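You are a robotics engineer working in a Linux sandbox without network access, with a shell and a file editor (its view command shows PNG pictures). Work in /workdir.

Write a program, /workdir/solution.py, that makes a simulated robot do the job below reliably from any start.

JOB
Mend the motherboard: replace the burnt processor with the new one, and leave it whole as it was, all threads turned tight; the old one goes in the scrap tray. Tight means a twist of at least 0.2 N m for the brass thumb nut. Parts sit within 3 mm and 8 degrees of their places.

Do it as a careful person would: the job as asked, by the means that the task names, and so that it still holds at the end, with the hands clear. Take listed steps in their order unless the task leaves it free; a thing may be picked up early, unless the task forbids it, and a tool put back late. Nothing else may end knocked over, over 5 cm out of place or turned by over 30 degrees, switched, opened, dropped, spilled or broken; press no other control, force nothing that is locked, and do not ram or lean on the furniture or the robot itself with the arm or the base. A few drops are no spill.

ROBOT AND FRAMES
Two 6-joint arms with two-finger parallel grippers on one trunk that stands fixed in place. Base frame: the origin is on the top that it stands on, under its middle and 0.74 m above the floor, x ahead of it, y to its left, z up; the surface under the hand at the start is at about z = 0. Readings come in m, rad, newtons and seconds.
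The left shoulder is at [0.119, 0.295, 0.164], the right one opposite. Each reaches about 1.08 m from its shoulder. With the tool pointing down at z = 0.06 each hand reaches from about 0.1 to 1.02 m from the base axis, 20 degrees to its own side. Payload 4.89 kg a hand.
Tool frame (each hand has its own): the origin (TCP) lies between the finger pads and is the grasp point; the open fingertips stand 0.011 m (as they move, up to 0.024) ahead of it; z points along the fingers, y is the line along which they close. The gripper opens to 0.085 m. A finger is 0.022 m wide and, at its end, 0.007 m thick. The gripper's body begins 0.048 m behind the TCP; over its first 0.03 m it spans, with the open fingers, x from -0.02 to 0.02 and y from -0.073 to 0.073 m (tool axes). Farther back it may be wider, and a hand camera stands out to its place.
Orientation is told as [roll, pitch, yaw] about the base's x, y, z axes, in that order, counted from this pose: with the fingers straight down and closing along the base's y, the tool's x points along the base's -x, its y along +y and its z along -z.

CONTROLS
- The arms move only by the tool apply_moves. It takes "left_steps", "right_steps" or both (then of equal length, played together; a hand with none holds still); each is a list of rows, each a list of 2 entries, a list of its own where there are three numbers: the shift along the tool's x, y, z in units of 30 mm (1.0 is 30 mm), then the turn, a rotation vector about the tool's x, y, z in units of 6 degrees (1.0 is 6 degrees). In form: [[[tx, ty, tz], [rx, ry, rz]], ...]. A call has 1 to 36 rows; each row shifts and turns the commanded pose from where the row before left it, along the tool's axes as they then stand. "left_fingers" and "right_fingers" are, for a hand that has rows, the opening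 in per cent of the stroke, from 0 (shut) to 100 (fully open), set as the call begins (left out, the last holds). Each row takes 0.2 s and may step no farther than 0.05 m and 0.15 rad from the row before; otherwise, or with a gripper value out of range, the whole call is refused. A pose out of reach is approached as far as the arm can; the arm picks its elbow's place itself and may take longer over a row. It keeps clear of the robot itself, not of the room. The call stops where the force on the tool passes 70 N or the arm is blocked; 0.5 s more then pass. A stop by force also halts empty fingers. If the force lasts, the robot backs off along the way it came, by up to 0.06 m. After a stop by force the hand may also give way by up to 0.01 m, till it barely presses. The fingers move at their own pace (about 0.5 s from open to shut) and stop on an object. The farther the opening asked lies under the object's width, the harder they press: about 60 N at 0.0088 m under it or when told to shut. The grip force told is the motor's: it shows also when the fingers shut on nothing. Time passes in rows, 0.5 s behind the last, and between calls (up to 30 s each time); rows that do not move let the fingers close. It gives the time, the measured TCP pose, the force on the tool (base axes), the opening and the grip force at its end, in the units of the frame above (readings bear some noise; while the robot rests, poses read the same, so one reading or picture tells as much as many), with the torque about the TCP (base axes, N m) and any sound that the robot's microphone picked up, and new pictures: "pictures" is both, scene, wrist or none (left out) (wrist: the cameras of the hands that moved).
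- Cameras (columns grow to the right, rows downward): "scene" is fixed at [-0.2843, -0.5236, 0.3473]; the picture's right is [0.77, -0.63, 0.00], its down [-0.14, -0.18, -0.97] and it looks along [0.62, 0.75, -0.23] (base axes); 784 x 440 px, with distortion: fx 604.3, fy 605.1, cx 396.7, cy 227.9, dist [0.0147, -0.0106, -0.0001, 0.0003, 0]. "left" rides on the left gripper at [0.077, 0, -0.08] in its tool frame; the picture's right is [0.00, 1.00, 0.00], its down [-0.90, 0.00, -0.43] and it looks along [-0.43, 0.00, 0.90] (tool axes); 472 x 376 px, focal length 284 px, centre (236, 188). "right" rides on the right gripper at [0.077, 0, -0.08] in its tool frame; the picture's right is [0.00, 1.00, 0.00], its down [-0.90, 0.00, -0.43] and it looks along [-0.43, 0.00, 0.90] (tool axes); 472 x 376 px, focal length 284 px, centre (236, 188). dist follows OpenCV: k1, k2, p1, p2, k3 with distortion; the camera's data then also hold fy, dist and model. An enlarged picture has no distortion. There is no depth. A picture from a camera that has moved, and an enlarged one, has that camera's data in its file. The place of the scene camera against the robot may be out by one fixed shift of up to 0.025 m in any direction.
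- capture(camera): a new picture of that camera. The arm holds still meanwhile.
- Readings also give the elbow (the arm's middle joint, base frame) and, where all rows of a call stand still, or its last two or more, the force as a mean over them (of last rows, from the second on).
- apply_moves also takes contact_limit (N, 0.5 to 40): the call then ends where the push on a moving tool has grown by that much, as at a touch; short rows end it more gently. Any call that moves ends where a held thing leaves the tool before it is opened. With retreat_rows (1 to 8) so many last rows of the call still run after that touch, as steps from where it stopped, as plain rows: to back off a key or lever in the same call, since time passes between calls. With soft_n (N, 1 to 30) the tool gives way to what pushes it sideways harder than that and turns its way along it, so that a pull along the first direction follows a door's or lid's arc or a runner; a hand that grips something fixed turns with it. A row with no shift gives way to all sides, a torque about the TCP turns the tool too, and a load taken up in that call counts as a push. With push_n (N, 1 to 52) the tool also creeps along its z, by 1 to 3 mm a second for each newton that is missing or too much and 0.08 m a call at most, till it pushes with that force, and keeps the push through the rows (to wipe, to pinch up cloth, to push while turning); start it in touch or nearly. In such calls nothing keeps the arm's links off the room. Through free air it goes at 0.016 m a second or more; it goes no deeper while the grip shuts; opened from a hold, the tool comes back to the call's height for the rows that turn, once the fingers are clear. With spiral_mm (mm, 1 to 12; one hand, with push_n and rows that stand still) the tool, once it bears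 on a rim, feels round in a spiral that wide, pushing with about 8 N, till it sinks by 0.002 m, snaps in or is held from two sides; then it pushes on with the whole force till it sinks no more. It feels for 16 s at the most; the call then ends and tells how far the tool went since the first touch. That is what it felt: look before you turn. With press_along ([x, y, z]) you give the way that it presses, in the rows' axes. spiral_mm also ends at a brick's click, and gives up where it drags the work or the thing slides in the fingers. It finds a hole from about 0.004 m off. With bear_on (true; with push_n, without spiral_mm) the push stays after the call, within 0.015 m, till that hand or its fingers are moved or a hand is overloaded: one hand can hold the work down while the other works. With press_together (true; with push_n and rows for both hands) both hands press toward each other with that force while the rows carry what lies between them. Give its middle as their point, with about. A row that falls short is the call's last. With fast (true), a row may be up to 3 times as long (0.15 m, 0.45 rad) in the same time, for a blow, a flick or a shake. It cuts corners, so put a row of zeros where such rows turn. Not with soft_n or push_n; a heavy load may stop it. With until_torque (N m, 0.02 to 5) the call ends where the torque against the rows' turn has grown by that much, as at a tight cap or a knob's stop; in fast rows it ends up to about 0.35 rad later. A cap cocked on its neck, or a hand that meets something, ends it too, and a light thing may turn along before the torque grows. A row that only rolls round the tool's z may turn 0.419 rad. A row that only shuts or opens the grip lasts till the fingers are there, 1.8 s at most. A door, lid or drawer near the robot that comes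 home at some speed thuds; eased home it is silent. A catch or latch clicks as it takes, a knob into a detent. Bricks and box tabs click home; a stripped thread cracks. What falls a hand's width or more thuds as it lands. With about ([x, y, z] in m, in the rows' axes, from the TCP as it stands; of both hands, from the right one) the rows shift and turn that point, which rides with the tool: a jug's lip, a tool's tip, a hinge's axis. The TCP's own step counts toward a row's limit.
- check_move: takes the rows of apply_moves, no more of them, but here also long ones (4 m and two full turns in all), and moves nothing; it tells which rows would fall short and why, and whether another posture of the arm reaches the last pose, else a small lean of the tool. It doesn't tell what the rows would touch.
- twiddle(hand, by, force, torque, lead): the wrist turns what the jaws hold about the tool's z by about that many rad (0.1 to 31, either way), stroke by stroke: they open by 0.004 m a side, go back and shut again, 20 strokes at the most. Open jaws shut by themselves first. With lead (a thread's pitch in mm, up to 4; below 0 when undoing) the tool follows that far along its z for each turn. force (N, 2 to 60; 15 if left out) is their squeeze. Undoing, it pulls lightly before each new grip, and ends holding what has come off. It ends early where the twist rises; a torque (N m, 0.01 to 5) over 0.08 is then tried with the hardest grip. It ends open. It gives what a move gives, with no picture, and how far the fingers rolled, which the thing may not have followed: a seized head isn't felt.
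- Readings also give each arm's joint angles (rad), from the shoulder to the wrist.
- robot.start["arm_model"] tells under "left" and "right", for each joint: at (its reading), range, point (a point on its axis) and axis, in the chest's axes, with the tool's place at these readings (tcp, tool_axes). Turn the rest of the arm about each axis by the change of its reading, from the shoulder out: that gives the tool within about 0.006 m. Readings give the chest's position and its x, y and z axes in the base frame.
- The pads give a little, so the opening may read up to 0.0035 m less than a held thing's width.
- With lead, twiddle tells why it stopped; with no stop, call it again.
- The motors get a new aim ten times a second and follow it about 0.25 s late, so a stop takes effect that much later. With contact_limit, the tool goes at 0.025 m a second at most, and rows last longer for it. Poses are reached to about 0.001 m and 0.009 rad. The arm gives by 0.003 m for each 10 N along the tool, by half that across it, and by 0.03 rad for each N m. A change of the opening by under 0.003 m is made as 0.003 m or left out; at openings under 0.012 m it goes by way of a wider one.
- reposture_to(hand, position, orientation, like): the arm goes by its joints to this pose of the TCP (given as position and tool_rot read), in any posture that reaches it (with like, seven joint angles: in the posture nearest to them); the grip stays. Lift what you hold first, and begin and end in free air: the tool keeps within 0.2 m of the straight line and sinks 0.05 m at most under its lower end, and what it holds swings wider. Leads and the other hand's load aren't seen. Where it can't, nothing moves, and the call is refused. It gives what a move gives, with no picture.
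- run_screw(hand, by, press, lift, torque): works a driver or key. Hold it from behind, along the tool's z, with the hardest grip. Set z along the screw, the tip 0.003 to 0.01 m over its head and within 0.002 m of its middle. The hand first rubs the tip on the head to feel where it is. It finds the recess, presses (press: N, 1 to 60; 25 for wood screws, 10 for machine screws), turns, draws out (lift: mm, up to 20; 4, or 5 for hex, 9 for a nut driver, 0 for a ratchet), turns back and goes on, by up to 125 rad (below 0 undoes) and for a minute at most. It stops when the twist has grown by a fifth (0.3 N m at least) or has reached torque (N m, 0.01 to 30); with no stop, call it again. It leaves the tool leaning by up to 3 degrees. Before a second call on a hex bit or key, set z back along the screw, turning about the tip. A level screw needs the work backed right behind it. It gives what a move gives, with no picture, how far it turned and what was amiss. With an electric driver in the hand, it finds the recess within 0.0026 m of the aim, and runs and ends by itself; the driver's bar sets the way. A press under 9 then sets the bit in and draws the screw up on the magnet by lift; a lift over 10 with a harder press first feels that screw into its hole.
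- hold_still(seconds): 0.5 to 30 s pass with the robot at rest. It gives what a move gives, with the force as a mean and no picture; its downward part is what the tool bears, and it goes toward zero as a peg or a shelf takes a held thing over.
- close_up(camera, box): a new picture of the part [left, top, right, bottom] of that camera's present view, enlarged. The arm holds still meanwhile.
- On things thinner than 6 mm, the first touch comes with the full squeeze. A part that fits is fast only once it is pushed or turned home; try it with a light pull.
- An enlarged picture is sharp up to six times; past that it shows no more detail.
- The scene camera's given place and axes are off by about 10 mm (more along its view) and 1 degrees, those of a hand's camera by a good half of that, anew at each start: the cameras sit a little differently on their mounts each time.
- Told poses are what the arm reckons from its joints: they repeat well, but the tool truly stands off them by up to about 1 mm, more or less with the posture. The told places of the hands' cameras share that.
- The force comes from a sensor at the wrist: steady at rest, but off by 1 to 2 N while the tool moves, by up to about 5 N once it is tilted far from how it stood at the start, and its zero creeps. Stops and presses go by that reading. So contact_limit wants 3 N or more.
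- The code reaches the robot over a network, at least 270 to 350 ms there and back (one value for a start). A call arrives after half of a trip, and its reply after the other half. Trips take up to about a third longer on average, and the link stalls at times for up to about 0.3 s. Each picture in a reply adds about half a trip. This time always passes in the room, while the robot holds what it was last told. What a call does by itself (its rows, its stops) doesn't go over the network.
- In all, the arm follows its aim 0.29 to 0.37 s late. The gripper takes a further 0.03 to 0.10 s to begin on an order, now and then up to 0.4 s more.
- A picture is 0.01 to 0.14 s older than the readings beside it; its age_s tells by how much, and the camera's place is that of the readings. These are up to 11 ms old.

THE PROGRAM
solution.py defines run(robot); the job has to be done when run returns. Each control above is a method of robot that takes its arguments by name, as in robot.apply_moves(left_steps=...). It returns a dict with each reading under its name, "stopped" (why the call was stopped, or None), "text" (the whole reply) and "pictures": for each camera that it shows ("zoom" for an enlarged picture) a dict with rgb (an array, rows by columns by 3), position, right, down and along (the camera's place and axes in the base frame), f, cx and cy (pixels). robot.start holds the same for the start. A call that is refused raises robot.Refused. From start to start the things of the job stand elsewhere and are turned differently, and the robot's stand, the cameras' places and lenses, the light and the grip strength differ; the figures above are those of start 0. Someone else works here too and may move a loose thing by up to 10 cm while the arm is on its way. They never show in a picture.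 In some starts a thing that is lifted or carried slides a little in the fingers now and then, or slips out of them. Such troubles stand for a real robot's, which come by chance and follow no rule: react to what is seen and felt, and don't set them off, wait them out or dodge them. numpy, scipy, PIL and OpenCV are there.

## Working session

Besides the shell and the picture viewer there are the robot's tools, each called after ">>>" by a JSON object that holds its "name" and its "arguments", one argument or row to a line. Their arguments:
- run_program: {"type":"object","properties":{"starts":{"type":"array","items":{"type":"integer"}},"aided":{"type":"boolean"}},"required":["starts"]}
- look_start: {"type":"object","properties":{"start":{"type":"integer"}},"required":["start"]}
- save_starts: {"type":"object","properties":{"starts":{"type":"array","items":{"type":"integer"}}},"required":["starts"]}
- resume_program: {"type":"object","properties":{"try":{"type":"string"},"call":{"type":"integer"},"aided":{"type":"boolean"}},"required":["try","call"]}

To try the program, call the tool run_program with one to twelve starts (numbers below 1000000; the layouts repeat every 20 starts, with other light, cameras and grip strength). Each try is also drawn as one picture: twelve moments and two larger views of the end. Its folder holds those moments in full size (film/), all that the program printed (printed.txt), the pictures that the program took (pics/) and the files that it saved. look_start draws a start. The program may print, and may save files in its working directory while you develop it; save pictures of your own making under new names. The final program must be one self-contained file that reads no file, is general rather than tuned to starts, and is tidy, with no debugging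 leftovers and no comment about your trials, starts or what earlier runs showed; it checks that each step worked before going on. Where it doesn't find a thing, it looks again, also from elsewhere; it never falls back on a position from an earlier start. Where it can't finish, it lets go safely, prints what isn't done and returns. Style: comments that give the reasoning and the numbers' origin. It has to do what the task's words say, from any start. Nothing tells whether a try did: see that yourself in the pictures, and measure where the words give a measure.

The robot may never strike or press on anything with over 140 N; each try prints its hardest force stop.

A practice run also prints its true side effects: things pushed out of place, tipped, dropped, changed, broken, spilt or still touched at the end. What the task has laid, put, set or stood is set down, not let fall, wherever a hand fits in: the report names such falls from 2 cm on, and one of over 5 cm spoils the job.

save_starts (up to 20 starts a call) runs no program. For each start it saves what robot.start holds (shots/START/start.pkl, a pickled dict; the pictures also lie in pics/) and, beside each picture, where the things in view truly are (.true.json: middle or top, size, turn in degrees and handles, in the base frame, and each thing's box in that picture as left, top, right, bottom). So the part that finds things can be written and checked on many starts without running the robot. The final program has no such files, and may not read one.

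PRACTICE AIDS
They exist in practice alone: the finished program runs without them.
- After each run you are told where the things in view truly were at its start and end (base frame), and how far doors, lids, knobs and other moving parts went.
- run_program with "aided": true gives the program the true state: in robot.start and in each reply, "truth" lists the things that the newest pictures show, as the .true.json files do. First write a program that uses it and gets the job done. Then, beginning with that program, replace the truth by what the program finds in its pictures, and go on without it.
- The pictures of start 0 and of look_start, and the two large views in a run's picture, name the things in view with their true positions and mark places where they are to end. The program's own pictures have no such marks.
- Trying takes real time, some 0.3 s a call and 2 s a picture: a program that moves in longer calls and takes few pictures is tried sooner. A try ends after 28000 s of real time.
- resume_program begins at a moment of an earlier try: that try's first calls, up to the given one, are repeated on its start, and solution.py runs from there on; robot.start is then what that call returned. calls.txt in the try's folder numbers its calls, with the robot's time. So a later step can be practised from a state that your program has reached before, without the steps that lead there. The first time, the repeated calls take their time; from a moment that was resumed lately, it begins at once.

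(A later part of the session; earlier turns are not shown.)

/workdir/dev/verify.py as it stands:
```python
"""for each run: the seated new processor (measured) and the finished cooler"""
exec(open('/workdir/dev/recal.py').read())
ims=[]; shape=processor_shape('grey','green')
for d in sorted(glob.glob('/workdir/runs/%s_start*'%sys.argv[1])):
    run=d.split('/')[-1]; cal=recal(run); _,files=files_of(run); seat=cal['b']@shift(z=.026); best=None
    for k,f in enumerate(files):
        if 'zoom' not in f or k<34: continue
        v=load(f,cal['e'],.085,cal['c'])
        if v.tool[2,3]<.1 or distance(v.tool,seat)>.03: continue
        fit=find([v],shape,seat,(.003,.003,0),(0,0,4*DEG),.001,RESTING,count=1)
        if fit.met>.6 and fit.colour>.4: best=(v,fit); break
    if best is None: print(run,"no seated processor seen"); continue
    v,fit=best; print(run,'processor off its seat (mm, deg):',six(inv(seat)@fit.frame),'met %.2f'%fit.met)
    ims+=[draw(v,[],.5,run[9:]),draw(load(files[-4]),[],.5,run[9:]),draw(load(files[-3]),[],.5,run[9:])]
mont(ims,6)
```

>>> {"name": "run_program", "arguments": {
  "starts": [500,501,502,503,504,505,506,507,508,509,510,511]
}}

```text
start 500: the program ran to its end; ended at 1140 s after 602 calls; force stops 0; side effects: none; picture: runs/071_start500/film.png
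truly, at the start (base frame, m): new processor middle [0.105, -0.071, 0.019], turned -55.0 degrees; heat sink middle [0.165, 0.15, 0.044], turned -90.0 degrees; clamp bar middle [0.165, 0.15, 0.06], turned -90.0 degrees; brass thumb nut middle [0.165, 0.2, 0.073], turned -90.0 degrees; brass thumb nut middle [0.165, 0.1, 0.073], turned -90.0 degrees; cooling fan middle [0.165, 0.15, 0.083], turned -90.0 degrees; scrap tray inside top [0.25, -0.12, 0.004], turned -90.0 degrees; cooler leaflet middle [0.414, 0.262, 0.133], turned -86.0 degrees
truly, at the end (base frame, m): heat sink middle [0.165, 0.15, 0.045], turned -90.0 degrees; clamp bar middle [0.165, 0.149, 0.06], turned -90.0 degrees; brass thumb nut middle [0.165, 0.2, 0.073], turned -104.0 degrees; brass thumb nut middle [0.165, 0.1, 0.073], turned 138.0 degrees; cooling fan middle [0.165, 0.15, 0.083], turned -90.0 degrees; burnt processor middle [0.25, -0.121, 0.007], turned 180.0 degrees; scrap tray inside top [0.25, -0.12, 0.004], turned -90.0 degrees; scrap tray middle [0.25, -0.12, 0.013], turned -90.0 degrees; pink pad middle [0.105, -0.071, 0.008], turned -55.0 degrees; cooler leaflet middle [0.414, 0.262, 0.133], turned -86.0 degrees
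The motherboard is mended.

start 501: the program ran to its end; ended at 1091 s after 565 calls; force stops 0; side effects: none; picture: runs/071_start501/film.png
truly, at the start (base frame, m): new processor middle [0.089, -0.095, 0.019], turned -108.0 degrees; heat sink middle [0.165, 0.05, 0.044], turned -90.0 degrees; clamp bar middle [0.165, 0.05, 0.06], turned -90.0 degrees; brass thumb nut middle [0.165, 0.1, 0.073], turned -90.0 degrees; brass thumb nut middle [0.165, 0.0, 0.073], turned -90.0 degrees; cooling fan middle [0.165, 0.05, 0.083], turned -90.0 degrees; cooler leaflet middle [0.421, 0.094, 0.133], turned -97.0 degrees
truly, at the end (base frame, m): heat sink middle [0.165, 0.05, 0.045], turned -90.0 degrees; clamp bar middle [0.165, 0.051, 0.06], turned -90.0 degrees; brass thumb nut middle [0.165, 0.1, 0.073], turned -12.0 degrees; brass thumb nut middle [0.165, 0.0, 0.073], turned 150.0 degrees; cooling fan middle [0.165, 0.05, 0.083], turned -90.0 degrees; burnt processor middle [0.25, -0.22, 0.007], turned 180.0 degrees; scrap tray inside top [0.25, -0.22, 0.004], turned -90.0 degrees; scrap tray middle [0.25, -0.22, 0.013], turned -90.0 degrees; pink pad middle [0.089, -0.096, 0.008], turned -107.0 degrees; cooler leaflet middle [0.421, 0.094, 0.133], turned -97.0 degrees
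The motherboard is mended.

start 502: the program ran to its end; ended at 1152 s after 626 calls; force stops 0; side effects: none; picture: runs/071_start502/film.png
truly, at the start (base frame, m): new processor middle [0.029, -0.203, 0.019], turned -59.0 degrees; heat sink middle [0.165, -0.05, 0.044], turned -90.0 degrees; clamp bar middle [0.165, -0.05, 0.06], turned -90.0 degrees; brass thumb nut middle [0.165, 0.0, 0.073], turned -90.0 degrees; brass thumb nut middle [0.165, -0.1, 0.073], turned -90.0 degrees; cooling fan middle [0.165, -0.05, 0.083], turned -90.0 degrees; cooler leaflet middle [0.497, -0.058, 0.133], turned -110.0 degrees
truly, at the end (base frame, m): heat sink middle [0.165, -0.05, 0.045], turned -90.0 degrees; clamp bar middle [0.165, -0.049, 0.061], turned -90.0 degrees; brass thumb nut middle [0.165, 0.0, 0.073], turned -55.0 degrees; brass thumb nut middle [0.165, -0.1, 0.073], turned -158.0 degrees; cooling fan middle [0.165, -0.05, 0.083], turned -90.0 degrees; burnt processor middle [0.238, -0.237, 0.007], turned -9.0 degrees; scrap tray inside top [0.238, -0.237, 0.004], turned 80.0 degrees; scrap tray middle [0.238, -0.237, 0.013], turned 80.0 degrees; pink pad middle [0.029, -0.203, 0.008], turned -59.0 degrees; cooler leaflet middle [0.497, -0.058, 0.133], turned -110.0 degrees
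The first thumb nut has slipped out of the fingers.
Looking for the first thumb nut.
Looking for the first thumb nut.
The motherboard is mended.

start 503: the program ran to its end; ended at 1068 s after 559 calls; force stops 0; side effects: none; picture: runs/071_start503/film.png
truly, at the start (base frame, m): new processor middle [0.068, -0.111, 0.019], turned -93.0 degrees; heat sink middle [0.165, 0.05, 0.044], turned -90.0 degrees; clamp bar middle [0.165, 0.05, 0.06], turned -90.0 degrees; brass thumb nut middle [0.165, 0.1, 0.073], turned -90.0 degrees; brass thumb nut middle [0.165, 0.0, 0.073], turned -90.0 degrees; cooling fan middle [0.165, 0.05, 0.083], turned -90.0 degrees; cooler leaflet middle [0.506, -0.055, 0.133], turned -100.0 degrees
truly, at the end (base frame, m): heat sink middle [0.165, 0.05, 0.045], turned -91.0 degrees; clamp bar middle [0.164, 0.05, 0.06], turned -90.0 degrees; brass thumb nut middle [0.165, 0.0, 0.073], turned -169.0 degrees; cooling fan middle [0.165, 0.05, 0.083], turned -90.0 degrees; burnt processor middle [0.249, -0.22, 0.007], turned 179.0 degrees; scrap tray inside top [0.25, -0.22, 0.004], turned -90.0 degrees; scrap tray middle [0.25, -0.22, 0.013], turned -90.0 degrees; cooler leaflet middle [0.506, -0.055, 0.133], turned -100.0 degrees
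The motherboard is mended.

start 504: the program ran to its end; ended at 1125 s after 607 calls; force stops 0; side effects: none; picture: runs/071_start504/film.png
truly, at the start (base frame, m): new processor middle [0.063, -0.121, 0.019], turned -81.0 degrees; heat sink middle [0.165, 0.05, 0.044], turned -90.0 degrees; clamp bar middle [0.165, 0.05, 0.06], turned -90.0 degrees; brass thumb nut middle [0.165, 0.1, 0.073], turned -90.0 degrees; brass thumb nut middle [0.165, 0.0, 0.073], turned -90.0 degrees; cooling fan middle [0.165, 0.05, 0.083], turned -90.0 degrees; scrap tray inside top [0.25, -0.22, 0.004], turned -90.0 degrees; cooler leaflet middle [0.454, 0.13, 0.133], turned -86.0 degrees
truly, at the end (base frame, m): heat sink middle [0.165, 0.05, 0.045], turned -90.0 degrees; clamp bar middle [0.164, 0.05, 0.061], turned -90.0 degrees; brass thumb nut middle [0.165, 0.1, 0.073], turned -48.0 degrees; brass thumb nut middle [0.165, 0.0, 0.073], turned -117.0 degrees; cooling fan middle [0.165, 0.05, 0.083], turned -90.0 degrees; burnt processor middle [0.251, -0.221, 0.007], turned -180.0 degrees; scrap tray inside top [0.25, -0.22, 0.004], turned -90.0 degrees; scrap tray middle [0.25, -0.22, 0.013], turned -90.0 degrees; pink pad middle [0.064, -0.121, 0.008], turned -81.0 degrees; cooler leaflet middle [0.454, 0.13, 0.133], turned -86.0 degrees
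The second thumb nut has slipped out of the fingers.
Looking for the second thumb nut.
The motherboard is mended.

start 505: the program ran to its end; ended at 1315 s after 722 calls; force stops 0; side effects: none; picture: runs/071_start505/film.png
truly, at the start (base frame, m): new processor middle [0.017, -0.188, 0.019], turned -76.0 degrees; heat sink middle [0.165, -0.05, 0.044], turned -90.0 degrees; clamp bar middle [0.165, -0.05, 0.06], turned -90.0 degrees; brass thumb nut middle [0.165, 0.0, 0.073], turned -90.0 degrees; brass thumb nut middle [0.165, -0.1, 0.073], turned -90.0 degrees; cooling fan middle [0.165, -0.05, 0.083], turned -90.0 degrees; scrap tray inside top [0.25, -0.32, 0.004], turned -90.0 degrees; cooler leaflet middle [0.468, -0.057, 0.133], turned -96.0 degrees
truly, at the end (base frame, m): heat sink middle [0.165, -0.05, 0.044], turned -90.0 degrees; clamp bar middle [0.165, -0.049, 0.06], turned -91.0 degrees; brass thumb nut middle [0.165, 0.0, 0.073], turned 6.0 degrees; brass thumb nut middle [0.165, -0.1, 0.073], turned 123.0 degrees; cooling fan middle [0.165, -0.05, 0.083], turned -90.0 degrees; burnt processor middle [0.257, -0.319, 0.007], turned -179.0 degrees; scrap tray inside top [0.25, -0.32, 0.004], turned -90.0 degrees; scrap tray middle [0.25, -0.32, 0.013], turned -90.0 degrees; cooler leaflet middle [0.468, -0.057, 0.133], turned -96.0 degrees; pink pad middle [0.017, -0.188, 0.008], turned -75.0 degrees
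The clamp bar has slipped out of the fingers.
Looking for the clamp bar.
Looking for the clamp bar.
The new processor has slipped out of the fingers.
Looking for the new processor.
Looking for the new processor.
The motherboard is mended.

start 506: the program ran to its end; ended at 1142 s after 600 calls; force stops 0; side effects: none; picture: runs/071_start506/film.png
truly, at the start (base frame, m): new processor middle [0.045, -0.144, 0.019], turned -64.0 degrees; heat sink middle [0.165, 0.05, 0.044], turned -90.0 degrees; clamp bar middle [0.165, 0.05, 0.06], turned -90.0 degrees; brass thumb nut middle [0.165, 0.1, 0.073], turned -90.0 degrees; brass thumb nut middle [0.165, 0.0, 0.073], turned -90.0 degrees; cooling fan middle [0.165, 0.05, 0.083], turned -90.0 degrees; scrap tray inside top [0.25, -0.22, 0.004], turned -90.0 degrees; cooler leaflet middle [0.423, -0.035, 0.133], turned -90.0 degrees
truly, at the end (base frame, m): heat sink middle [0.165, 0.05, 0.045], turned -90.0 degrees; clamp bar middle [0.165, 0.05, 0.06], turned -90.0 degrees; brass thumb nut middle [0.165, 0.1, 0.073], turned -6.0 degrees; brass thumb nut middle [0.165, 0.0, 0.073], turned 149.0 degrees; cooling fan middle [0.165, 0.05, 0.083], turned -90.0 degrees; burnt processor middle [0.251, -0.219, 0.007], turned -180.0 degrees; scrap tray inside top [0.25, -0.22, 0.004], turned -90.0 degrees; scrap tray middle [0.25, -0.22, 0.013], turned -90.0 degrees; cooler leaflet middle [0.423, -0.035, 0.133], turned -90.0 degrees; pink pad middle [0.046, -0.144, 0.008], turned -64.0 degrees
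Looking for the clamp bar.
The motherboard is mended.

start 507: the program ran to its end; ended at 1074 s after 590 calls; force stops 0; side effects: none; picture: runs/071_start507/film.png
truly, at the start (base frame, m): new processor middle [0.008, -0.202, 0.019], turned -125.0 degrees; heat sink middle [0.165, -0.05, 0.044], turned -90.0 degrees; clamp bar middle [0.165, -0.05, 0.06], turned -90.0 degrees; brass thumb nut middle [0.165, 0.0, 0.073], turned -90.0 degrees; brass thumb nut middle [0.165, -0.1, 0.073], turned -90.0 degrees; cooling fan middle [0.165, -0.05, 0.083], turned -90.0 degrees; cooler leaflet middle [0.405, 0.067, 0.133], turned -82.0 degrees
truly, at the end (base frame, m): heat sink middle [0.165, -0.05, 0.044], turned -90.0 degrees; clamp bar middle [0.164, -0.05, 0.06], turned -90.0 degrees; brass thumb nut middle [0.165, 0.0, 0.073], turned 4.0 degrees; brass thumb nut middle [0.165, -0.1, 0.073], turned -64.0 degrees; cooling fan middle [0.165, -0.05, 0.083], turned -90.0 degrees; burnt processor middle [0.251, -0.32, 0.007], turned -179.0 degrees; scrap tray inside top [0.25, -0.32, 0.004], turned -90.0 degrees; scrap tray middle [0.25, -0.32, 0.013], turned -90.0 degrees; pink pad middle [0.008, -0.202, 0.008], turned -125.0 degrees; cooler leaflet middle [0.405, 0.067, 0.133], turned -82.0 degrees
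The motherboard is mended.

start 508: the program ran to its end; ended at 1059 s after 568 calls; force stops 0; side effects: none; picture: runs/071_start508/film.png
truly, at the start (base frame, m): new processor middle [0.008, -0.132, 0.019], turned -67.0 degrees; heat sink middle [0.165, 0.05, 0.044], turned -90.0 degrees; clamp bar middle [0.165, 0.05, 0.06], turned -90.0 degrees; brass thumb nut middle [0.165, 0.1, 0.073], turned -90.0 degrees; brass thumb nut middle [0.165, 0.0, 0.073], turned -90.0 degrees; cooling fan middle [0.165, 0.05, 0.083], turned -90.0 degrees; scrap tray inside top [0.25, -0.22, 0.004], turned -90.0 degrees; cooler leaflet middle [0.499, -0.038, 0.133], turned -76.0 degrees
truly, at the end (base frame, m): heat sink middle [0.165, 0.05, 0.045], turned -90.0 degrees; clamp bar middle [0.165, 0.05, 0.06], turned -89.0 degrees; brass thumb nut middle [0.165, 0.1, 0.073], turned 17.0 degrees; brass thumb nut middle [0.165, 0.0, 0.073], turned 132.0 degrees; cooling fan middle [0.165, 0.05, 0.083], turned -90.0 degrees; burnt processor middle [0.25, -0.22, 0.007], turned 179.0 degrees; scrap tray inside top [0.25, -0.22, 0.004], turned -90.0 degrees; scrap tray middle [0.25, -0.22, 0.013], turned -90.0 degrees; cooler leaflet middle [0.499, -0.038, 0.133], turned -76.0 degrees; pink pad middle [0.008, -0.132, 0.008], turned -67.0 degrees
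The motherboard is mended.

start 509: the program ran to its end; ended at 1196 s after 630 calls; force stops 0; side effects: none; picture: runs/071_start509/film.png
truly, at the start (base frame, m): new processor middle [0.12, -0.001, 0.019], turned -72.0 degrees; heat sink middle [0.165, 0.15, 0.044], turned -90.0 degrees; clamp bar middle [0.165, 0.15, 0.06], turned -90.0 degrees; brass thumb nut middle [0.165, 0.1, 0.073], turned -90.0 degrees; cooling fan middle [0.165, 0.15, 0.083], turned -90.0 degrees; cooler leaflet middle [0.486, 0.268, 0.133], turned -99.0 degrees; scrap tray middle [0.25, -0.12, 0.013], turned -90.0 degrees
truly, at the end (base frame, m): heat sink middle [0.165, 0.15, 0.045], turned -90.0 degrees; clamp bar middle [0.164, 0.151, 0.061], turned -90.0 degrees; brass thumb nut middle [0.165, 0.1, 0.073], turned -127.0 degrees; cooling fan middle [0.165, 0.15, 0.083], turned -90.0 degrees; burnt processor middle [0.251, -0.121, 0.007], turned -180.0 degrees; scrap tray inside top [0.25, -0.12, 0.004], turned -90.0 degrees; scrap tray middle [0.25, -0.12, 0.013], turned -90.0 degrees; pink pad middle [0.12, -0.001, 0.008], turned -72.0 degrees; cooler leaflet middle [0.486, 0.268, 0.133], turned -99.0 degrees
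The second thumb nut has slipped out of the fingers.
Looking for the second thumb nut.
The motherboard is mended.

start 510: the program ran to its end; ended at 1202 s after 619 calls; force stops 0; side effects: none; picture: runs/071_start510/film.png
truly, at the start (base frame, m): new processor middle [0.06, -0.121, 0.019], turned -57.0 degrees; heat sink middle [0.165, 0.05, 0.044], turned -90.0 degrees; clamp bar middle [0.165, 0.05, 0.06], turned -90.0 degrees; brass thumb nut middle [0.165, 0.1, 0.073], turned -90.0 degrees; brass thumb nut middle [0.165, 0.0, 0.073], turned -90.0 degrees; cooling fan middle [0.165, 0.05, 0.083], turned -90.0 degrees; scrap tray inside top [0.25, -0.22, 0.004], turned -90.0 degrees; cooler leaflet middle [0.387, 0.16, 0.133], turned -88.0 degrees; scrap tray middle [0.25, -0.22, 0.013], turned -90.0 degrees
truly, at the end (base frame, m): heat sink middle [0.165, 0.05, 0.044], turned -91.0 degrees; clamp bar middle [0.165, 0.051, 0.06], turned -90.0 degrees; brass thumb nut middle [0.165, 0.1, 0.073], turned 36.0 degrees; brass thumb nut middle [0.165, 0.0, 0.073], turned 67.0 degrees; cooling fan middle [0.165, 0.05, 0.083], turned -90.0 degrees; burnt processor middle [0.25, -0.219, 0.007], turned 0.0 degrees; scrap tray inside top [0.25, -0.22, 0.004], turned -90.0 degrees; scrap tray middle [0.25, -0.22, 0.013], turned -90.0 degrees; pink pad middle [0.061, -0.121, 0.008], turned -57.0 degrees; cooler leaflet middle [0.387, 0.16, 0.133], turned -88.0 degrees
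Looking for the burnt processor.
Looking for the heat sink.
The motherboard is mended.

start 511: the program ran to its end; ended at 1053 s after 569 calls; force stops 0; side effects: none; picture: runs/071_start511/film.png
truly, at the start (base frame, m): new processor middle [0.044, -0.143, 0.019], turned -61.0 degrees; heat sink middle [0.165, 0.05, 0.044], turned -90.0 degrees; clamp bar middle [0.165, 0.05, 0.06], turned -90.0 degrees; brass thumb nut middle [0.165, 0.1, 0.073], turned -90.0 degrees; brass thumb nut middle [0.165, 0.0, 0.073], turned -90.0 degrees; cooling fan middle [0.165, 0.05, 0.083], turned -90.0 degrees; scrap tray inside top [0.25, -0.22, 0.004], turned -90.0 degrees; cooler leaflet middle [0.51, -0.023, 0.133], turned -107.0 degrees
truly, at the end (base frame, m): heat sink middle [0.165, 0.05, 0.045], turned -90.0 degrees; clamp bar middle [0.165, 0.05, 0.06], turned -91.0 degrees; brass thumb nut middle [0.165, 0.1, 0.073], turned 1.0 degrees; brass thumb nut middle [0.165, 0.0, 0.073], turned 160.0 degrees; cooling fan middle [0.165, 0.05, 0.083], turned -90.0 degrees; burnt processor middle [0.251, -0.219, 0.007], turned -180.0 degrees; scrap tray inside top [0.25, -0.22, 0.004], turned -90.0 degrees; scrap tray middle [0.25, -0.22, 0.013], turned -90.0 degrees; pink pad middle [0.044, -0.143, 0.008], turned -61.0 degrees; cooler leaflet middle [0.51, -0.023, 0.133], turned -107.0 degrees
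The motherboard is mended.
```

```bash
cd /workdir; python3 dev/verify.py 071
```

```text
071_start500 processor off its seat (mm, deg): [ 0.26 -0.31 -0.1 ] [-0.01  0.01 -0.01] met 0.85
071_start501 processor off its seat (mm, deg): [ 0.09 -0.21 -0.03] [-0.02  0.    0.6 ] met 0.86
071_start502 processor off its seat (mm, deg): [ 0.01 -0.31 -0.05] [-0.01  0.    0.58] met 0.83
071_start503 processor off its seat (mm, deg): [-0.2   0.1  -0.04] [-0.02  0.01  0.75] met 0.84
071_start504 processor off its seat (mm, deg): [ 0.19 -0.42  0.04] [ 0.   -0.   -0.33] met 0.77
071_start505 processor off its seat (mm, deg): [ 0.4   0.32 -0.02] [-0.01  0.   -0.1 ] met 0.83
071_start506 processor off its seat (mm, deg): [ 0.31 -0.29 -0.  ] [-0.02  0.    0.66] met 0.80
071_start507 processor off its seat (mm, deg): [ 0.14 -0.2  -0.04] [-0.02  0.01 -1.18] met 0.86
071_start508 processor off its seat (mm, deg): [ 0.33 -0.53  0.01] [-0.01 -0.01 -0.14] met 0.81
071_start509 processor off its seat (mm, deg): [ 0.05 -0.07 -0.04] [-0.02 -0.   -1.02] met 0.83
071_start510 processor off its seat (mm, deg): [-0.17 -0.29 -0.02] [-0.02 -0.   -0.34] met 0.83
071_start511 processor off its seat (mm, deg): [ 0.39 -0.22  0.01] [-0.    0.    0.29] met 0.82
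```

View /workdir/pics/m.png

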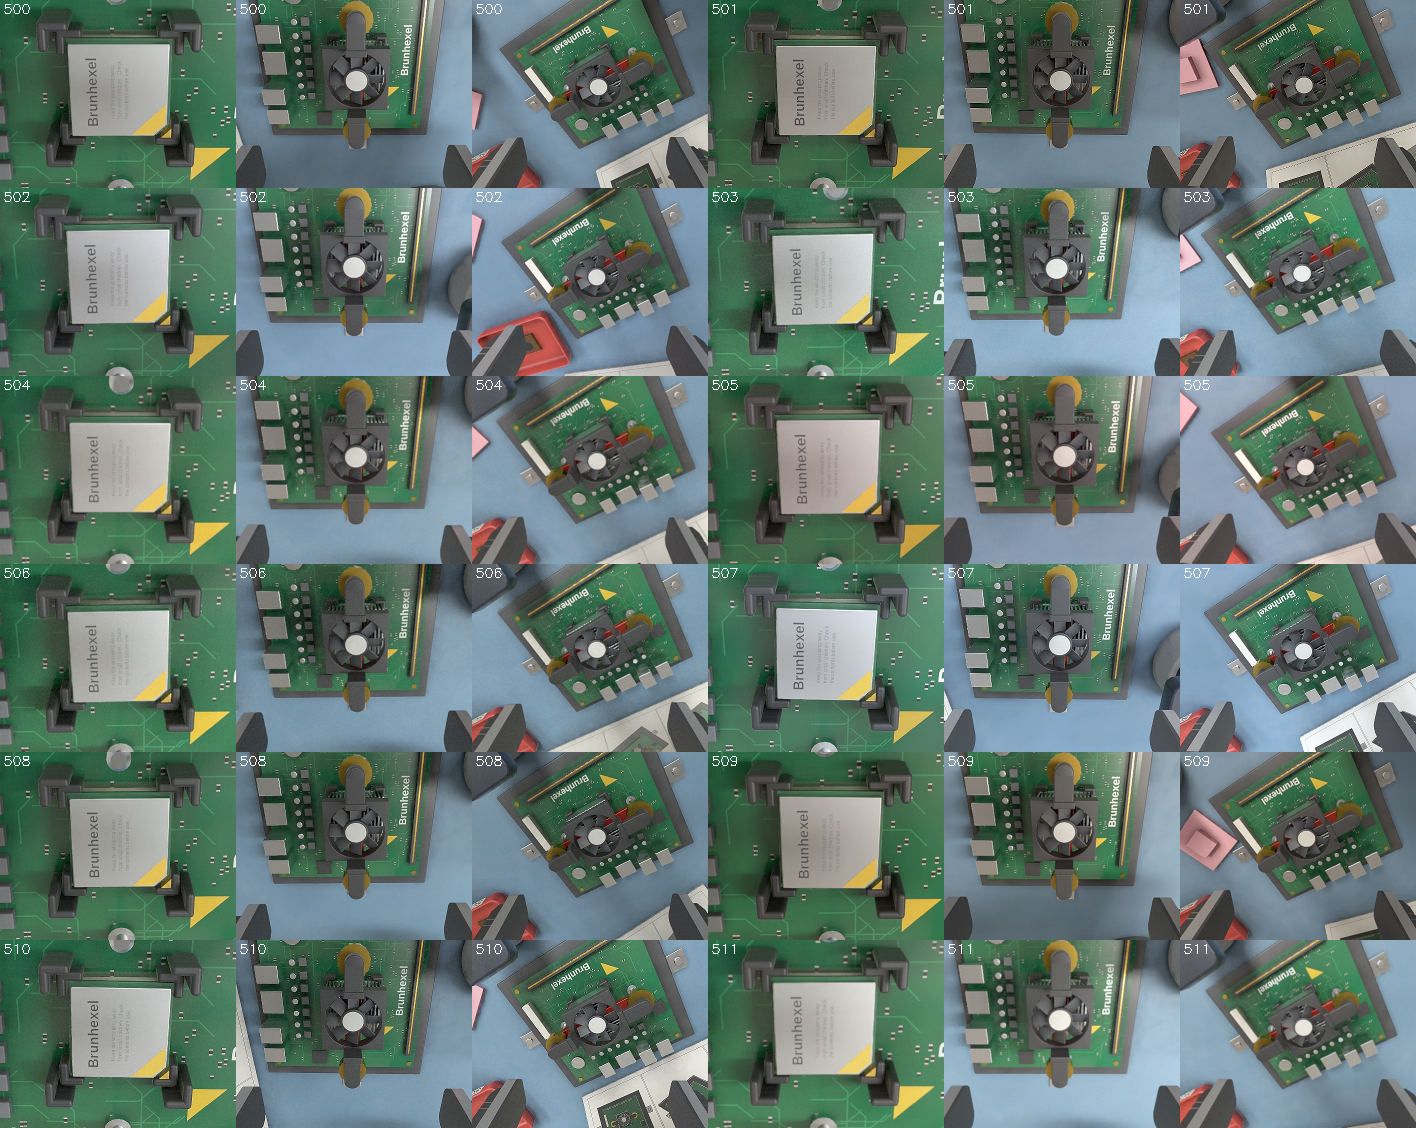

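View /workdir/runs/071_start509/film.png

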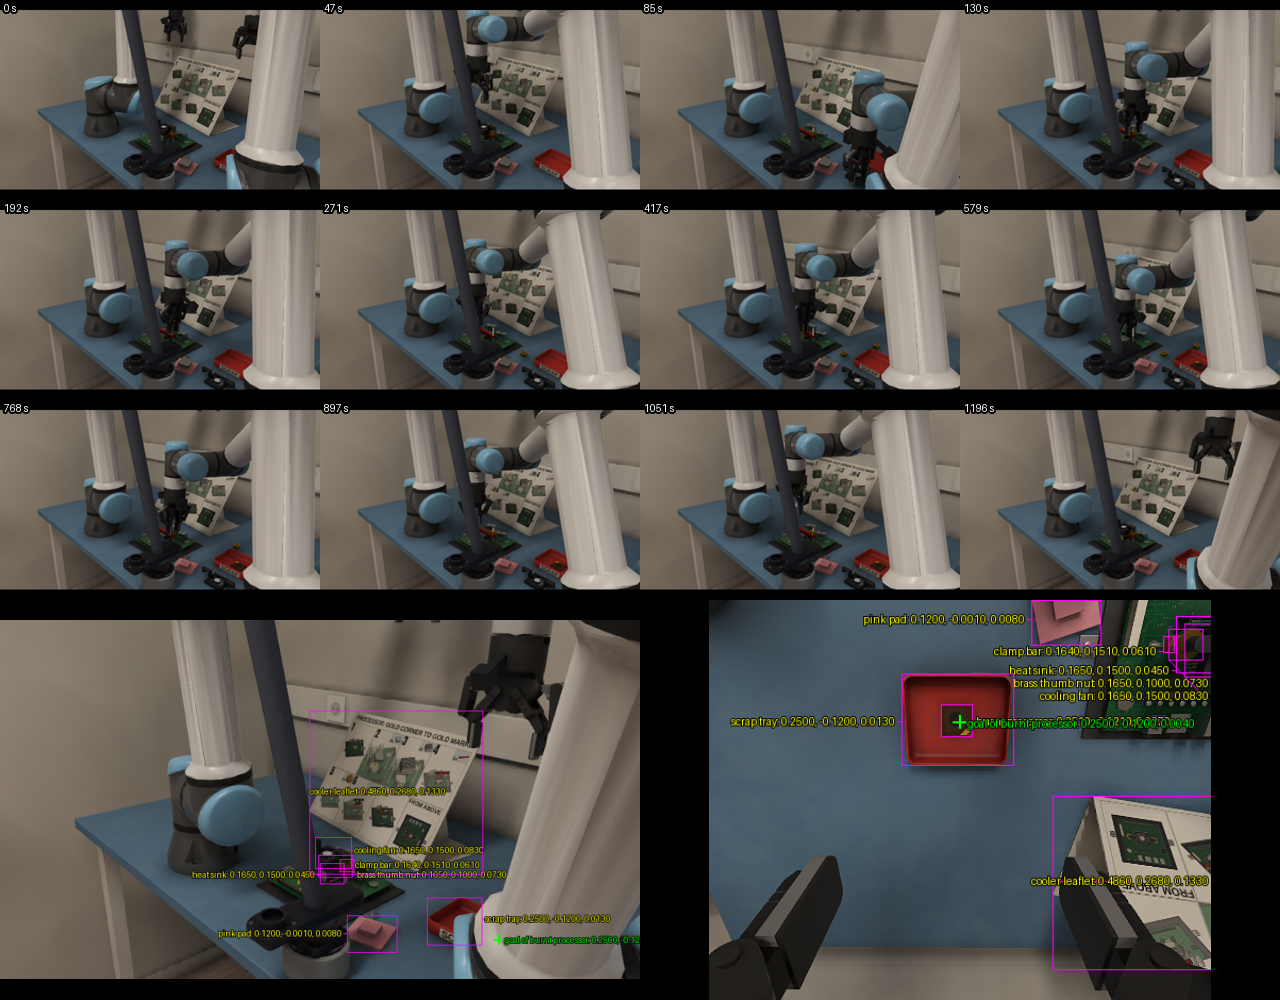

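>>> {"name": "run_program", "arguments": {
  "starts": [512,513,514,515,516,517,518,519,522,525,526,531]
}}

```text
start 512: the program ran to its end; ended at 1104 s after 559 calls; force stops 0; side effects: none; picture: runs/072_start512/film.png
truly, at the start (base frame, m): new processor middle [0.066, -0.118, 0.019], turned -99.0 degrees; heat sink middle [0.165, 0.05, 0.044], turned -90.0 degrees; clamp bar middle [0.165, 0.05, 0.06], turned -90.0 degrees; brass thumb nut middle [0.165, 0.1, 0.073], turned -90.0 degrees; brass thumb nut middle [0.165, 0.0, 0.073], turned -90.0 degrees; cooling fan middle [0.165, 0.05, 0.083], turned -90.0 degrees; cooler leaflet middle [0.398, 0.162, 0.133], turned -97.0 degrees
truly, at the end (base frame, m): heat sink middle [0.165, 0.05, 0.045], turned -91.0 degrees; clamp bar middle [0.165, 0.05, 0.06], turned -90.0 degrees; brass thumb nut middle [0.165, 0.0, 0.073], turned 142.0 degrees; cooling fan middle [0.165, 0.05, 0.083], turned -90.0 degrees; burnt processor middle [0.251, -0.219, 0.007], turned 1.0 degrees; scrap tray inside top [0.25, -0.22, 0.004], turned -90.0 degrees; scrap tray middle [0.25, -0.22, 0.013], turned -90.0 degrees; pink pad middle [0.066, -0.118, 0.008], turned -99.0 degrees; cooler leaflet middle [0.398, 0.162, 0.133], turned -97.0 degrees
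The motherboard is mended.

start 513: the program ran to its end; ended at 1049 s after 561 calls; force stops 0; side effects: none; picture: runs/072_start513/film.png
truly, at the start (base frame, m): new processor middle [0.075, -0.166, 0.019], turned -72.0 degrees; heat sink middle [0.165, 0.05, 0.044], turned -90.0 degrees; clamp bar middle [0.165, 0.05, 0.06], turned -90.0 degrees; brass thumb nut middle [0.165, 0.1, 0.073], turned -90.0 degrees; brass thumb nut middle [0.165, 0.0, 0.073], turned -90.0 degrees; cooling fan middle [0.165, 0.05, 0.083], turned -90.0 degrees; scrap tray inside top [0.25, -0.22, 0.004], turned -90.0 degrees; cooler leaflet middle [0.51, 0.042, 0.133], turned -85.0 degrees; scrap tray middle [0.25, -0.22, 0.013], turned -90.0 degrees
truly, at the end (base frame, m): heat sink middle [0.164, 0.05, 0.045], turned -90.0 degrees; clamp bar middle [0.165, 0.051, 0.06], turned -90.0 degrees; brass thumb nut middle [0.165, 0.1, 0.073], turned -16.0 degrees; brass thumb nut middle [0.165, 0.0, 0.073], turned 163.0 degrees; cooling fan middle [0.165, 0.05, 0.083], turned -90.0 degrees; burnt processor middle [0.251, -0.218, 0.007], turned 180.0 degrees; scrap tray inside top [0.25, -0.22, 0.004], turned -90.0 degrees; scrap tray middle [0.25, -0.22, 0.013], turned -90.0 degrees; pink pad middle [0.076, -0.165, 0.008], turned -72.0 degrees; cooler leaflet middle [0.51, 0.042, 0.133], turned -85.0 degrees
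The motherboard is mended.

start 514: the program ran to its end; ended at 1045 s after 568 calls; force stops 0; side effects: none; picture: runs/072_start514/film.png
truly, at the start (base frame, m): new processor middle [0.035, -0.174, 0.019], turned -67.0 degrees; heat sink middle [0.165, 0.05, 0.044], turned -90.0 degrees; clamp bar middle [0.165, 0.05, 0.06], turned -90.0 degrees; brass thumb nut middle [0.165, 0.1, 0.073], turned -90.0 degrees; brass thumb nut middle [0.165, 0.0, 0.073], turned -90.0 degrees; cooling fan middle [0.165, 0.05, 0.083], turned -90.0 degrees; scrap tray inside top [0.25, -0.22, 0.004], turned -90.0 degrees; cooler leaflet middle [0.484, 0.078, 0.133], turned -78.0 degrees; scrap tray middle [0.25, -0.22, 0.013], turned -90.0 degrees
truly, at the end (base frame, m): heat sink middle [0.165, 0.05, 0.045], turned -90.0 degrees; clamp bar middle [0.164, 0.05, 0.06], turned -90.0 degrees; brass thumb nut middle [0.165, 0.1, 0.073], turned 25.0 degrees; brass thumb nut middle [0.165, 0.0, 0.073], turned 137.0 degrees; cooling fan middle [0.165, 0.05, 0.083], turned -90.0 degrees; burnt processor middle [0.249, -0.221, 0.007], turned 0.0 degrees; scrap tray inside top [0.25, -0.22, 0.004], turned -90.0 degrees; scrap tray middle [0.25, -0.22, 0.013], turned -90.0 degrees; pink pad middle [0.035, -0.174, 0.008], turned -67.0 degrees; cooler leaflet middle [0.484, 0.078, 0.133], turned -78.0 degrees
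The motherboard is mended.

start 515: the program ran to its end; ended at 1105 s after 601 calls; force stops 0; side effects: none; picture: runs/072_start515/film.png
truly, at the start (base frame, m): new processor middle [0.119, -0.067, 0.019], turned -64.0 degrees; heat sink middle [0.165, 0.15, 0.044], turned -90.0 degrees; clamp bar middle [0.165, 0.15, 0.06], turned -90.0 degrees; brass thumb nut middle [0.165, 0.2, 0.073], turned -90.0 degrees; brass thumb nut middle [0.165, 0.1, 0.073], turned -90.0 degrees; cooling fan middle [0.165, 0.15, 0.083], turned -90.0 degrees; scrap tray inside top [0.25, -0.12, 0.004], turned -90.0 degrees; cooler leaflet middle [0.497, 0.076, 0.133], turned -106.0 degrees; scrap tray middle [0.25, -0.12, 0.013], turned -90.0 degrees
truly, at the end (base frame, m): heat sink middle [0.165, 0.15, 0.045], turned -90.0 degrees; clamp bar middle [0.165, 0.151, 0.061], turned -91.0 degrees; brass thumb nut middle [0.165, 0.2, 0.073], turned -137.0 degrees; brass thumb nut middle [0.165, 0.1, 0.073], turned -117.0 degrees; cooling fan middle [0.165, 0.15, 0.083], turned -90.0 degrees; burnt processor middle [0.251, -0.12, 0.007], turned 1.0 degrees; scrap tray inside top [0.25, -0.12, 0.004], turned -90.0 degrees; scrap tray middle [0.25, -0.12, 0.013], turned -90.0 degrees; pink pad middle [0.119, -0.067, 0.008], turned -64.0 degrees; cooler leaflet middle [0.497, 0.076, 0.133], turned -106.0 degrees
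The motherboard is mended.

start 516: the program ran to its end; ended at 1092 s after 581 calls; force stops 0; side effects: none; picture: runs/072_start516/film.png
truly, at the start (base frame, m): new processor middle [0.04, -0.11, 0.019], turned -118.0 degrees; heat sink middle [0.165, 0.1, 0.044], turned -90.0 degrees; clamp bar middle [0.165, 0.1, 0.06], turned -90.0 degrees; brass thumb nut middle [0.165, 0.15, 0.073], turned -90.0 degrees; brass thumb nut middle [0.165, 0.05, 0.073], turned -90.0 degrees; cooling fan middle [0.165, 0.1, 0.083], turned -90.0 degrees; scrap tray inside top [0.25, -0.17, 0.004], turned -90.0 degrees; cooler leaflet middle [0.488, 0.101, 0.133], turned -101.0 degrees; scrap tray middle [0.25, -0.17, 0.013], turned -90.0 degrees
truly, at the end (base frame, m): heat sink middle [0.165, 0.1, 0.045], turned -90.0 degrees; clamp bar middle [0.165, 0.099, 0.06], turned -90.0 degrees; brass thumb nut middle [0.165, 0.15, 0.073], turned 100.0 degrees; brass thumb nut middle [0.165, 0.05, 0.073], turned 139.0 degrees; cooling fan middle [0.165, 0.1, 0.083], turned -90.0 degrees; burnt processor middle [0.25, -0.17, 0.007], turned 1.0 degrees; scrap tray inside top [0.25, -0.17, 0.004], turned -90.0 degrees; scrap tray middle [0.25, -0.17, 0.013], turned -90.0 degrees; pink pad middle [0.04, -0.11, 0.008], turned -118.0 degrees; cooler leaflet middle [0.488, 0.101, 0.133], turned -101.0 degrees
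Looking for the first thumb nut.
The motherboard is mended.

start 517: the program ran to its end; ended at 1168 s after 634 calls; force stops 0; side effects: none; picture: runs/072_start517/film.png
truly, at the start (base frame, m): new processor middle [0.104, 0.0, 0.019], turned -71.0 degrees; heat sink middle [0.165, 0.15, 0.044], turned -90.0 degrees; clamp bar middle [0.165, 0.15, 0.06], turned -90.0 degrees; brass thumb nut middle [0.165, 0.2, 0.073], turned -90.0 degrees; brass thumb nut middle [0.165, 0.1, 0.073], turned -90.0 degrees; cooling fan middle [0.165, 0.15, 0.083], turned -90.0 degrees; scrap tray inside top [0.25, -0.12, 0.004], turned -90.0 degrees; cooler leaflet middle [0.496, 0.034, 0.133], turned -95.0 degrees; scrap tray middle [0.25, -0.12, 0.013], turned -90.0 degrees
truly, at the end (base frame, m): heat sink middle [0.165, 0.15, 0.045], turned -90.0 degrees; clamp bar middle [0.165, 0.151, 0.061], turned -90.0 degrees; brass thumb nut middle [0.165, 0.2, 0.073], turned -131.0 degrees; brass thumb nut middle [0.165, 0.1, 0.073], turned -134.0 degrees; cooling fan middle [0.165, 0.15, 0.083], turned -90.0 degrees; burnt processor middle [0.25, -0.119, 0.007], turned 180.0 degrees; scrap tray inside top [0.25, -0.12, 0.004], turned -90.0 degrees; scrap tray middle [0.25, -0.12, 0.013], turned -90.0 degrees; pink pad middle [0.105, 0.0, 0.008], turned -71.0 degrees; cooler leaflet middle [0.496, 0.034, 0.133], turned -95.0 degrees
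The clamp bar has slipped out of the fingers.
Looking for the clamp bar.
The motherboard is mended.

start 518: the program ran to its end; ended at 1120 s after 619 calls; force stops 0; side effects: none; picture: runs/072_start518/film.png
truly, at the start (base frame, m): new processor middle [0.042, -0.178, 0.019], turned -125.0 degrees; heat sink middle [0.165, -0.05, 0.044], turned -90.0 degrees; clamp bar middle [0.165, -0.05, 0.06], turned -90.0 degrees; brass thumb nut middle [0.165, 0.0, 0.073], turned -90.0 degrees; brass thumb nut middle [0.165, -0.1, 0.073], turned -90.0 degrees; cooling fan middle [0.165, -0.05, 0.083], turned -90.0 degrees; scrap tray inside top [0.25, -0.32, 0.004], turned -90.0 degrees; cooler leaflet middle [0.452, -0.032, 0.133], turned -81.0 degrees; scrap tray middle [0.25, -0.32, 0.013], turned -90.0 degrees
truly, at the end (base frame, m): heat sink middle [0.165, -0.05, 0.045], turned -91.0 degrees; clamp bar middle [0.165, -0.05, 0.061], turned -90.0 degrees; brass thumb nut middle [0.165, 0.0, 0.073], turned 53.0 degrees; brass thumb nut middle [0.165, -0.1, 0.073], turned -165.0 degrees; cooling fan middle [0.165, -0.05, 0.083], turned -90.0 degrees; burnt processor middle [0.251, -0.321, 0.007], turned 179.0 degrees; scrap tray inside top [0.25, -0.32, 0.004], turned -90.0 degrees; scrap tray middle [0.25, -0.32, 0.013], turned -90.0 degrees; pink pad middle [0.042, -0.178, 0.008], turned -125.0 degrees; cooler leaflet middle [0.452, -0.032, 0.133], turned -81.0 degrees
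Looking for the clamp bar.
The motherboard is mended.

start 519: the program ran to its end; ended at 1102 s after 568 calls; force stops 0; side effects: none; picture: runs/072_start519/film.png
truly, at the start (base frame, m): new processor middle [0.046, -0.147, 0.019], turned -115.0 degrees; heat sink middle [0.165, 0.05, 0.044], turned -90.0 degrees; clamp bar middle [0.165, 0.05, 0.06], turned -90.0 degrees; brass thumb nut middle [0.165, 0.1, 0.073], turned -90.0 degrees; brass thumb nut middle [0.165, 0.0, 0.073], turned -90.0 degrees; cooling fan middle [0.165, 0.05, 0.083], turned -90.0 degrees; scrap tray inside top [0.25, -0.22, 0.004], turned -90.0 degrees; cooler leaflet middle [0.499, 0.067, 0.133], turned -77.0 degrees
truly, at the end (base frame, m): heat sink middle [0.165, 0.05, 0.044], turned -90.0 degrees; clamp bar middle [0.165, 0.051, 0.06], turned -90.0 degrees; brass thumb nut middle [0.165, 0.1, 0.073], turned 5.0 degrees; brass thumb nut middle [0.165, 0.0, 0.073], turned 127.0 degrees; cooling fan middle [0.165, 0.05, 0.083], turned -90.0 degrees; burnt processor middle [0.25, -0.22, 0.007], turned 180.0 degrees; scrap tray inside top [0.25, -0.22, 0.004], turned -90.0 degrees; scrap tray middle [0.25, -0.22, 0.013], turned -90.0 degrees; pink pad middle [0.046, -0.147, 0.008], turned -115.0 degrees; cooler leaflet middle [0.499, 0.067, 0.133], turned -77.0 degrees
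Looking for the first thumb nut.
The motherboard is mended.

start 522: the program ran to its end; ended at 1140 s after 593 calls; force stops 0; side effects: none; picture: runs/072_start522/film.png
truly, at the start (base frame, m): new processor middle [0.029, -0.203, 0.019], turned -59.0 degrees; heat sink middle [0.165, -0.05, 0.044], turned -90.0 degrees; clamp bar middle [0.165, -0.05, 0.06], turned -90.0 degrees; brass thumb nut middle [0.165, 0.0, 0.073], turned -90.0 degrees; brass thumb nut middle [0.165, -0.1, 0.073], turned -90.0 degrees; cooling fan middle [0.165, -0.05, 0.083], turned -90.0 degrees; cooler leaflet middle [0.497, -0.058, 0.133], turned -110.0 degrees; scrap tray middle [0.238, -0.237, 0.013], turned 80.0 degrees
truly, at the end (base frame, m): heat sink middle [0.165, -0.05, 0.045], turned -90.0 degrees; clamp bar middle [0.165, -0.05, 0.06], turned -90.0 degrees; brass thumb nut middle [0.165, 0.0, 0.073], turned -26.0 degrees; brass thumb nut middle [0.165, -0.1, 0.073], turned 148.0 degrees; cooling fan middle [0.165, -0.05, 0.083], turned -90.0 degrees; burnt processor middle [0.239, -0.237, 0.007], turned -9.0 degrees; scrap tray inside top [0.238, -0.237, 0.004], turned 80.0 degrees; scrap tray middle [0.238, -0.237, 0.013], turned 80.0 degrees; pink pad middle [0.029, -0.203, 0.008], turned -59.0 degrees; cooler leaflet middle [0.497, -0.058, 0.133], turned -110.0 degrees
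The second thumb nut has slipped out of the fingers.
Looking for the second thumb nut.
The motherboard is mended.

start 525: the program ran to its end; ended at 1156 s after 611 calls; force stops 0; side effects: none; picture: runs/072_start525/film.png
truly, at the start (base frame, m): new processor middle [0.017, -0.188, 0.019], turned -76.0 degrees; heat sink middle [0.165, -0.05, 0.044], turned -90.0 degrees; clamp bar middle [0.165, -0.05, 0.06], turned -90.0 degrees; brass thumb nut middle [0.165, 0.0, 0.073], turned -90.0 degrees; brass thumb nut middle [0.165, -0.1, 0.073], turned -90.0 degrees; cooling fan middle [0.165, -0.05, 0.083], turned -90.0 degrees; scrap tray inside top [0.25, -0.32, 0.004], turned -90.0 degrees; cooler leaflet middle [0.468, -0.057, 0.133], turned -96.0 degrees; scrap tray middle [0.25, -0.32, 0.013], turned -90.0 degrees
truly, at the end (base frame, m): heat sink middle [0.165, -0.05, 0.045], turned -90.0 degrees; clamp bar middle [0.164, -0.05, 0.06], turned -90.0 degrees; brass thumb nut middle [0.165, 0.0, 0.073], turned -20.0 degrees; brass thumb nut middle [0.165, -0.1, 0.073], turned 164.0 degrees; cooling fan middle [0.165, -0.05, 0.083], turned -90.0 degrees; burnt processor middle [0.251, -0.321, 0.007], turned -179.0 degrees; scrap tray inside top [0.25, -0.32, 0.004], turned -90.0 degrees; scrap tray middle [0.25, -0.32, 0.013], turned -90.0 degrees; cooler leaflet middle [0.468, -0.057, 0.133], turned -96.0 degrees; pink pad middle [0.017, -0.188, 0.008], turned -76.0 degrees
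Looking for the heat sink.
The motherboard is mended.

start 526: the program ran to its end; ended at 1129 s after 581 calls; force stops 0; side effects: none; picture: runs/072_start526/film.png
truly, at the start (base frame, m): new processor middle [0.045, -0.144, 0.019], turned -64.0 degrees; heat sink middle [0.165, 0.05, 0.044], turned -90.0 degrees; clamp bar middle [0.165, 0.05, 0.06], turned -90.0 degrees; brass thumb nut middle [0.165, 0.1, 0.073], turned -90.0 degrees; brass thumb nut middle [0.165, 0.0, 0.073], turned -90.0 degrees; cooling fan middle [0.165, 0.05, 0.083], turned -90.0 degrees; cooler leaflet middle [0.423, -0.035, 0.133], turned -90.0 degrees
truly, at the end (base frame, m): heat sink middle [0.165, 0.05, 0.045], turned -91.0 degrees; clamp bar middle [0.165, 0.051, 0.06], turned -90.0 degrees; brass thumb nut middle [0.165, 0.0, 0.073], turned -147.0 degrees; cooling fan middle [0.165, 0.05, 0.083], turned -90.0 degrees; burnt processor middle [0.251, -0.219, 0.007], turned -179.0 degrees; scrap tray inside top [0.25, -0.22, 0.004], turned -90.0 degrees; scrap tray middle [0.25, -0.22, 0.013], turned -90.0 degrees; cooler leaflet middle [0.423, -0.035, 0.133], turned -90.0 degrees; pink pad middle [0.045, -0.144, 0.008], turned -64.0 degrees
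The motherboard is mended.

start 531: the program ran to its end; ended at 1105 s after 593 calls; force stops 0; side effects: none; picture: runs/072_start531/film.png
truly, at the start (base frame, m): new processor middle [0.044, -0.143, 0.019], turned -61.0 degrees; heat sink middle [0.165, 0.05, 0.044], turned -90.0 degrees; clamp bar middle [0.165, 0.05, 0.06], turned -90.0 degrees; brass thumb nut middle [0.165, 0.1, 0.073], turned -90.0 degrees; brass thumb nut middle [0.165, 0.0, 0.073], turned -90.0 degrees; cooling fan middle [0.165, 0.05, 0.083], turned -90.0 degrees; scrap tray inside top [0.25, -0.22, 0.004], turned -90.0 degrees; cooler leaflet middle [0.51, -0.023, 0.133], turned -107.0 degrees; scrap tray middle [0.25, -0.22, 0.013], turned -90.0 degrees
truly, at the end (base frame, m): heat sink middle [0.165, 0.05, 0.044], turned -90.0 degrees; clamp bar middle [0.164, 0.051, 0.06], turned -90.0 degrees; brass thumb nut middle [0.165, 0.1, 0.073], turned 4.0 degrees; brass thumb nut middle [0.165, 0.0, 0.073], turned 102.0 degrees; cooling fan middle [0.165, 0.05, 0.083], turned -90.0 degrees; burnt processor middle [0.251, -0.22, 0.007], turned 0.0 degrees; scrap tray inside top [0.25, -0.22, 0.004], turned -90.0 degrees; scrap tray middle [0.25, -0.22, 0.013], turned -90.0 degrees; pink pad middle [0.045, -0.143, 0.008], turned -61.0 degrees; cooler leaflet middle [0.51, -0.023, 0.133], turned -107.0 degrees
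The motherboard is mended.
```

```bash
cd /workdir; python3 dev/verify.py 072; ls runs/072_start512; grep -i twiddle runs/072_start512/calls.txt | cut -c1-300; grep -h "twidd" runs/066_start4{62,68,71}/log.txt | sed 's/.*Mz/Mz/' | cut -c1-260
```

```text
072_start512 processor off its seat (mm, deg): [-0.03 -0.07 -0.06] [-0.02  0.    0.79] met 0.81
072_start513 processor off its seat (mm, deg): [-0.41 -0.42 -0.04] [-0.02  0.01 -0.18] met 0.86
072_start514 processor off its seat (mm, deg): [ 0.04  0.23 -0.02] [-0.02 -0.    0.47] met 0.81
072_start515 processor off its seat (mm, deg): [ 0.53 -0.5   0.  ] [-0.   -0.01 -0.08] met 0.81
072_start516 processor off its seat (mm, deg): [-0.11 -0.21 -0.07] [-0.02  0.   -1.15] met 0.82
072_start517 processor off its seat (mm, deg): [ 0.48 -0.71  0.06] [ 0.01 -0.   -0.08] met 0.78
072_start518 processor off its seat (mm, deg): [-0.01  0.26 -0.02] [-0.02  0.   -0.71] met 0.87
072_start519 processor off its seat (mm, deg): [-0.28 -0.17  0.06] [-0.01 -0.01  0.11] met 0.85
072_start522 processor off its seat (mm, deg): [ 0.06  0.32 -0.06] [-0.02  0.01  0.04] met 0.86
072_start525 processor off its seat (mm, deg): [ 0.41  0.15 -0.04] [-0.03  0.    0.17] met 0.85
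072_start526 processor off its seat (mm, deg): [ 0.47 -0.44 -0.03] [-0.02 -0.   -0.49] met 0.83
072_start531 processor off its seat (mm, deg): [ 0.22 -0.04  0.03] [ 0.   -0.    0.26] met 0.81
cal.npz
calls.txt
film
film.png
pics
printed.txt
solution.py
488 950.3 s twiddle
501 991.2 s twiddle
513 1025.8 s twiddle
Mz 0.02 gap 38.1 0.0 >> fingers rolled: 4.887 / strokes: 4 / stopped: the twist at the wrist rose to the torque asked for
Mz 0.01 gap 38.1 0.1 >> fingers rolled: 2.234 / strokes: 3 / stopped: the twist at the wrist rose to the torque asked for
Mz 0.01 gap 38.1 0.0 >> fingers rolled: 0.0 / strokes: 2 / stopped: the twist at the wrist rose to the torque asked for
Mz -0.01 gap 38.2 0.2 >> fingers rolled: 6.283 / strokes: 3
Mz -0.02 gap 38.2 0.1 >> fingers rolled: 1.414 / strokes: 3 / stopped: the twist at the wrist rose to the torque asked for
Mz -0.01 gap 38.2 0.1 >> fingers rolled: 0.803 / strokes: 2 / stopped: the twist at the wrist rose to the torque asked for
Mz -0.02 gap 38.2 0.1 >> fingers rolled: 0.0 / strokes: 2 / stopped: the twist at the wrist rose to the torque asked for
Mz -0.02 gap 38.0 0.1 >> fingers rolled: 5.288 / strokes: 4 / stopped: the twist at the wrist rose to the torque asked for
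Mz -0.03 gap 38.0 0.1 >> fingers rolled: 2.129 / strokes: 3 / stopped: the twist at the wrist rose to the torque asked for
Mz -0.03 gap 38.0 0.0 >> fingers rolled: 0.0 / strokes: 2 / stopped: the twist at the wrist rose to the torque asked for
```

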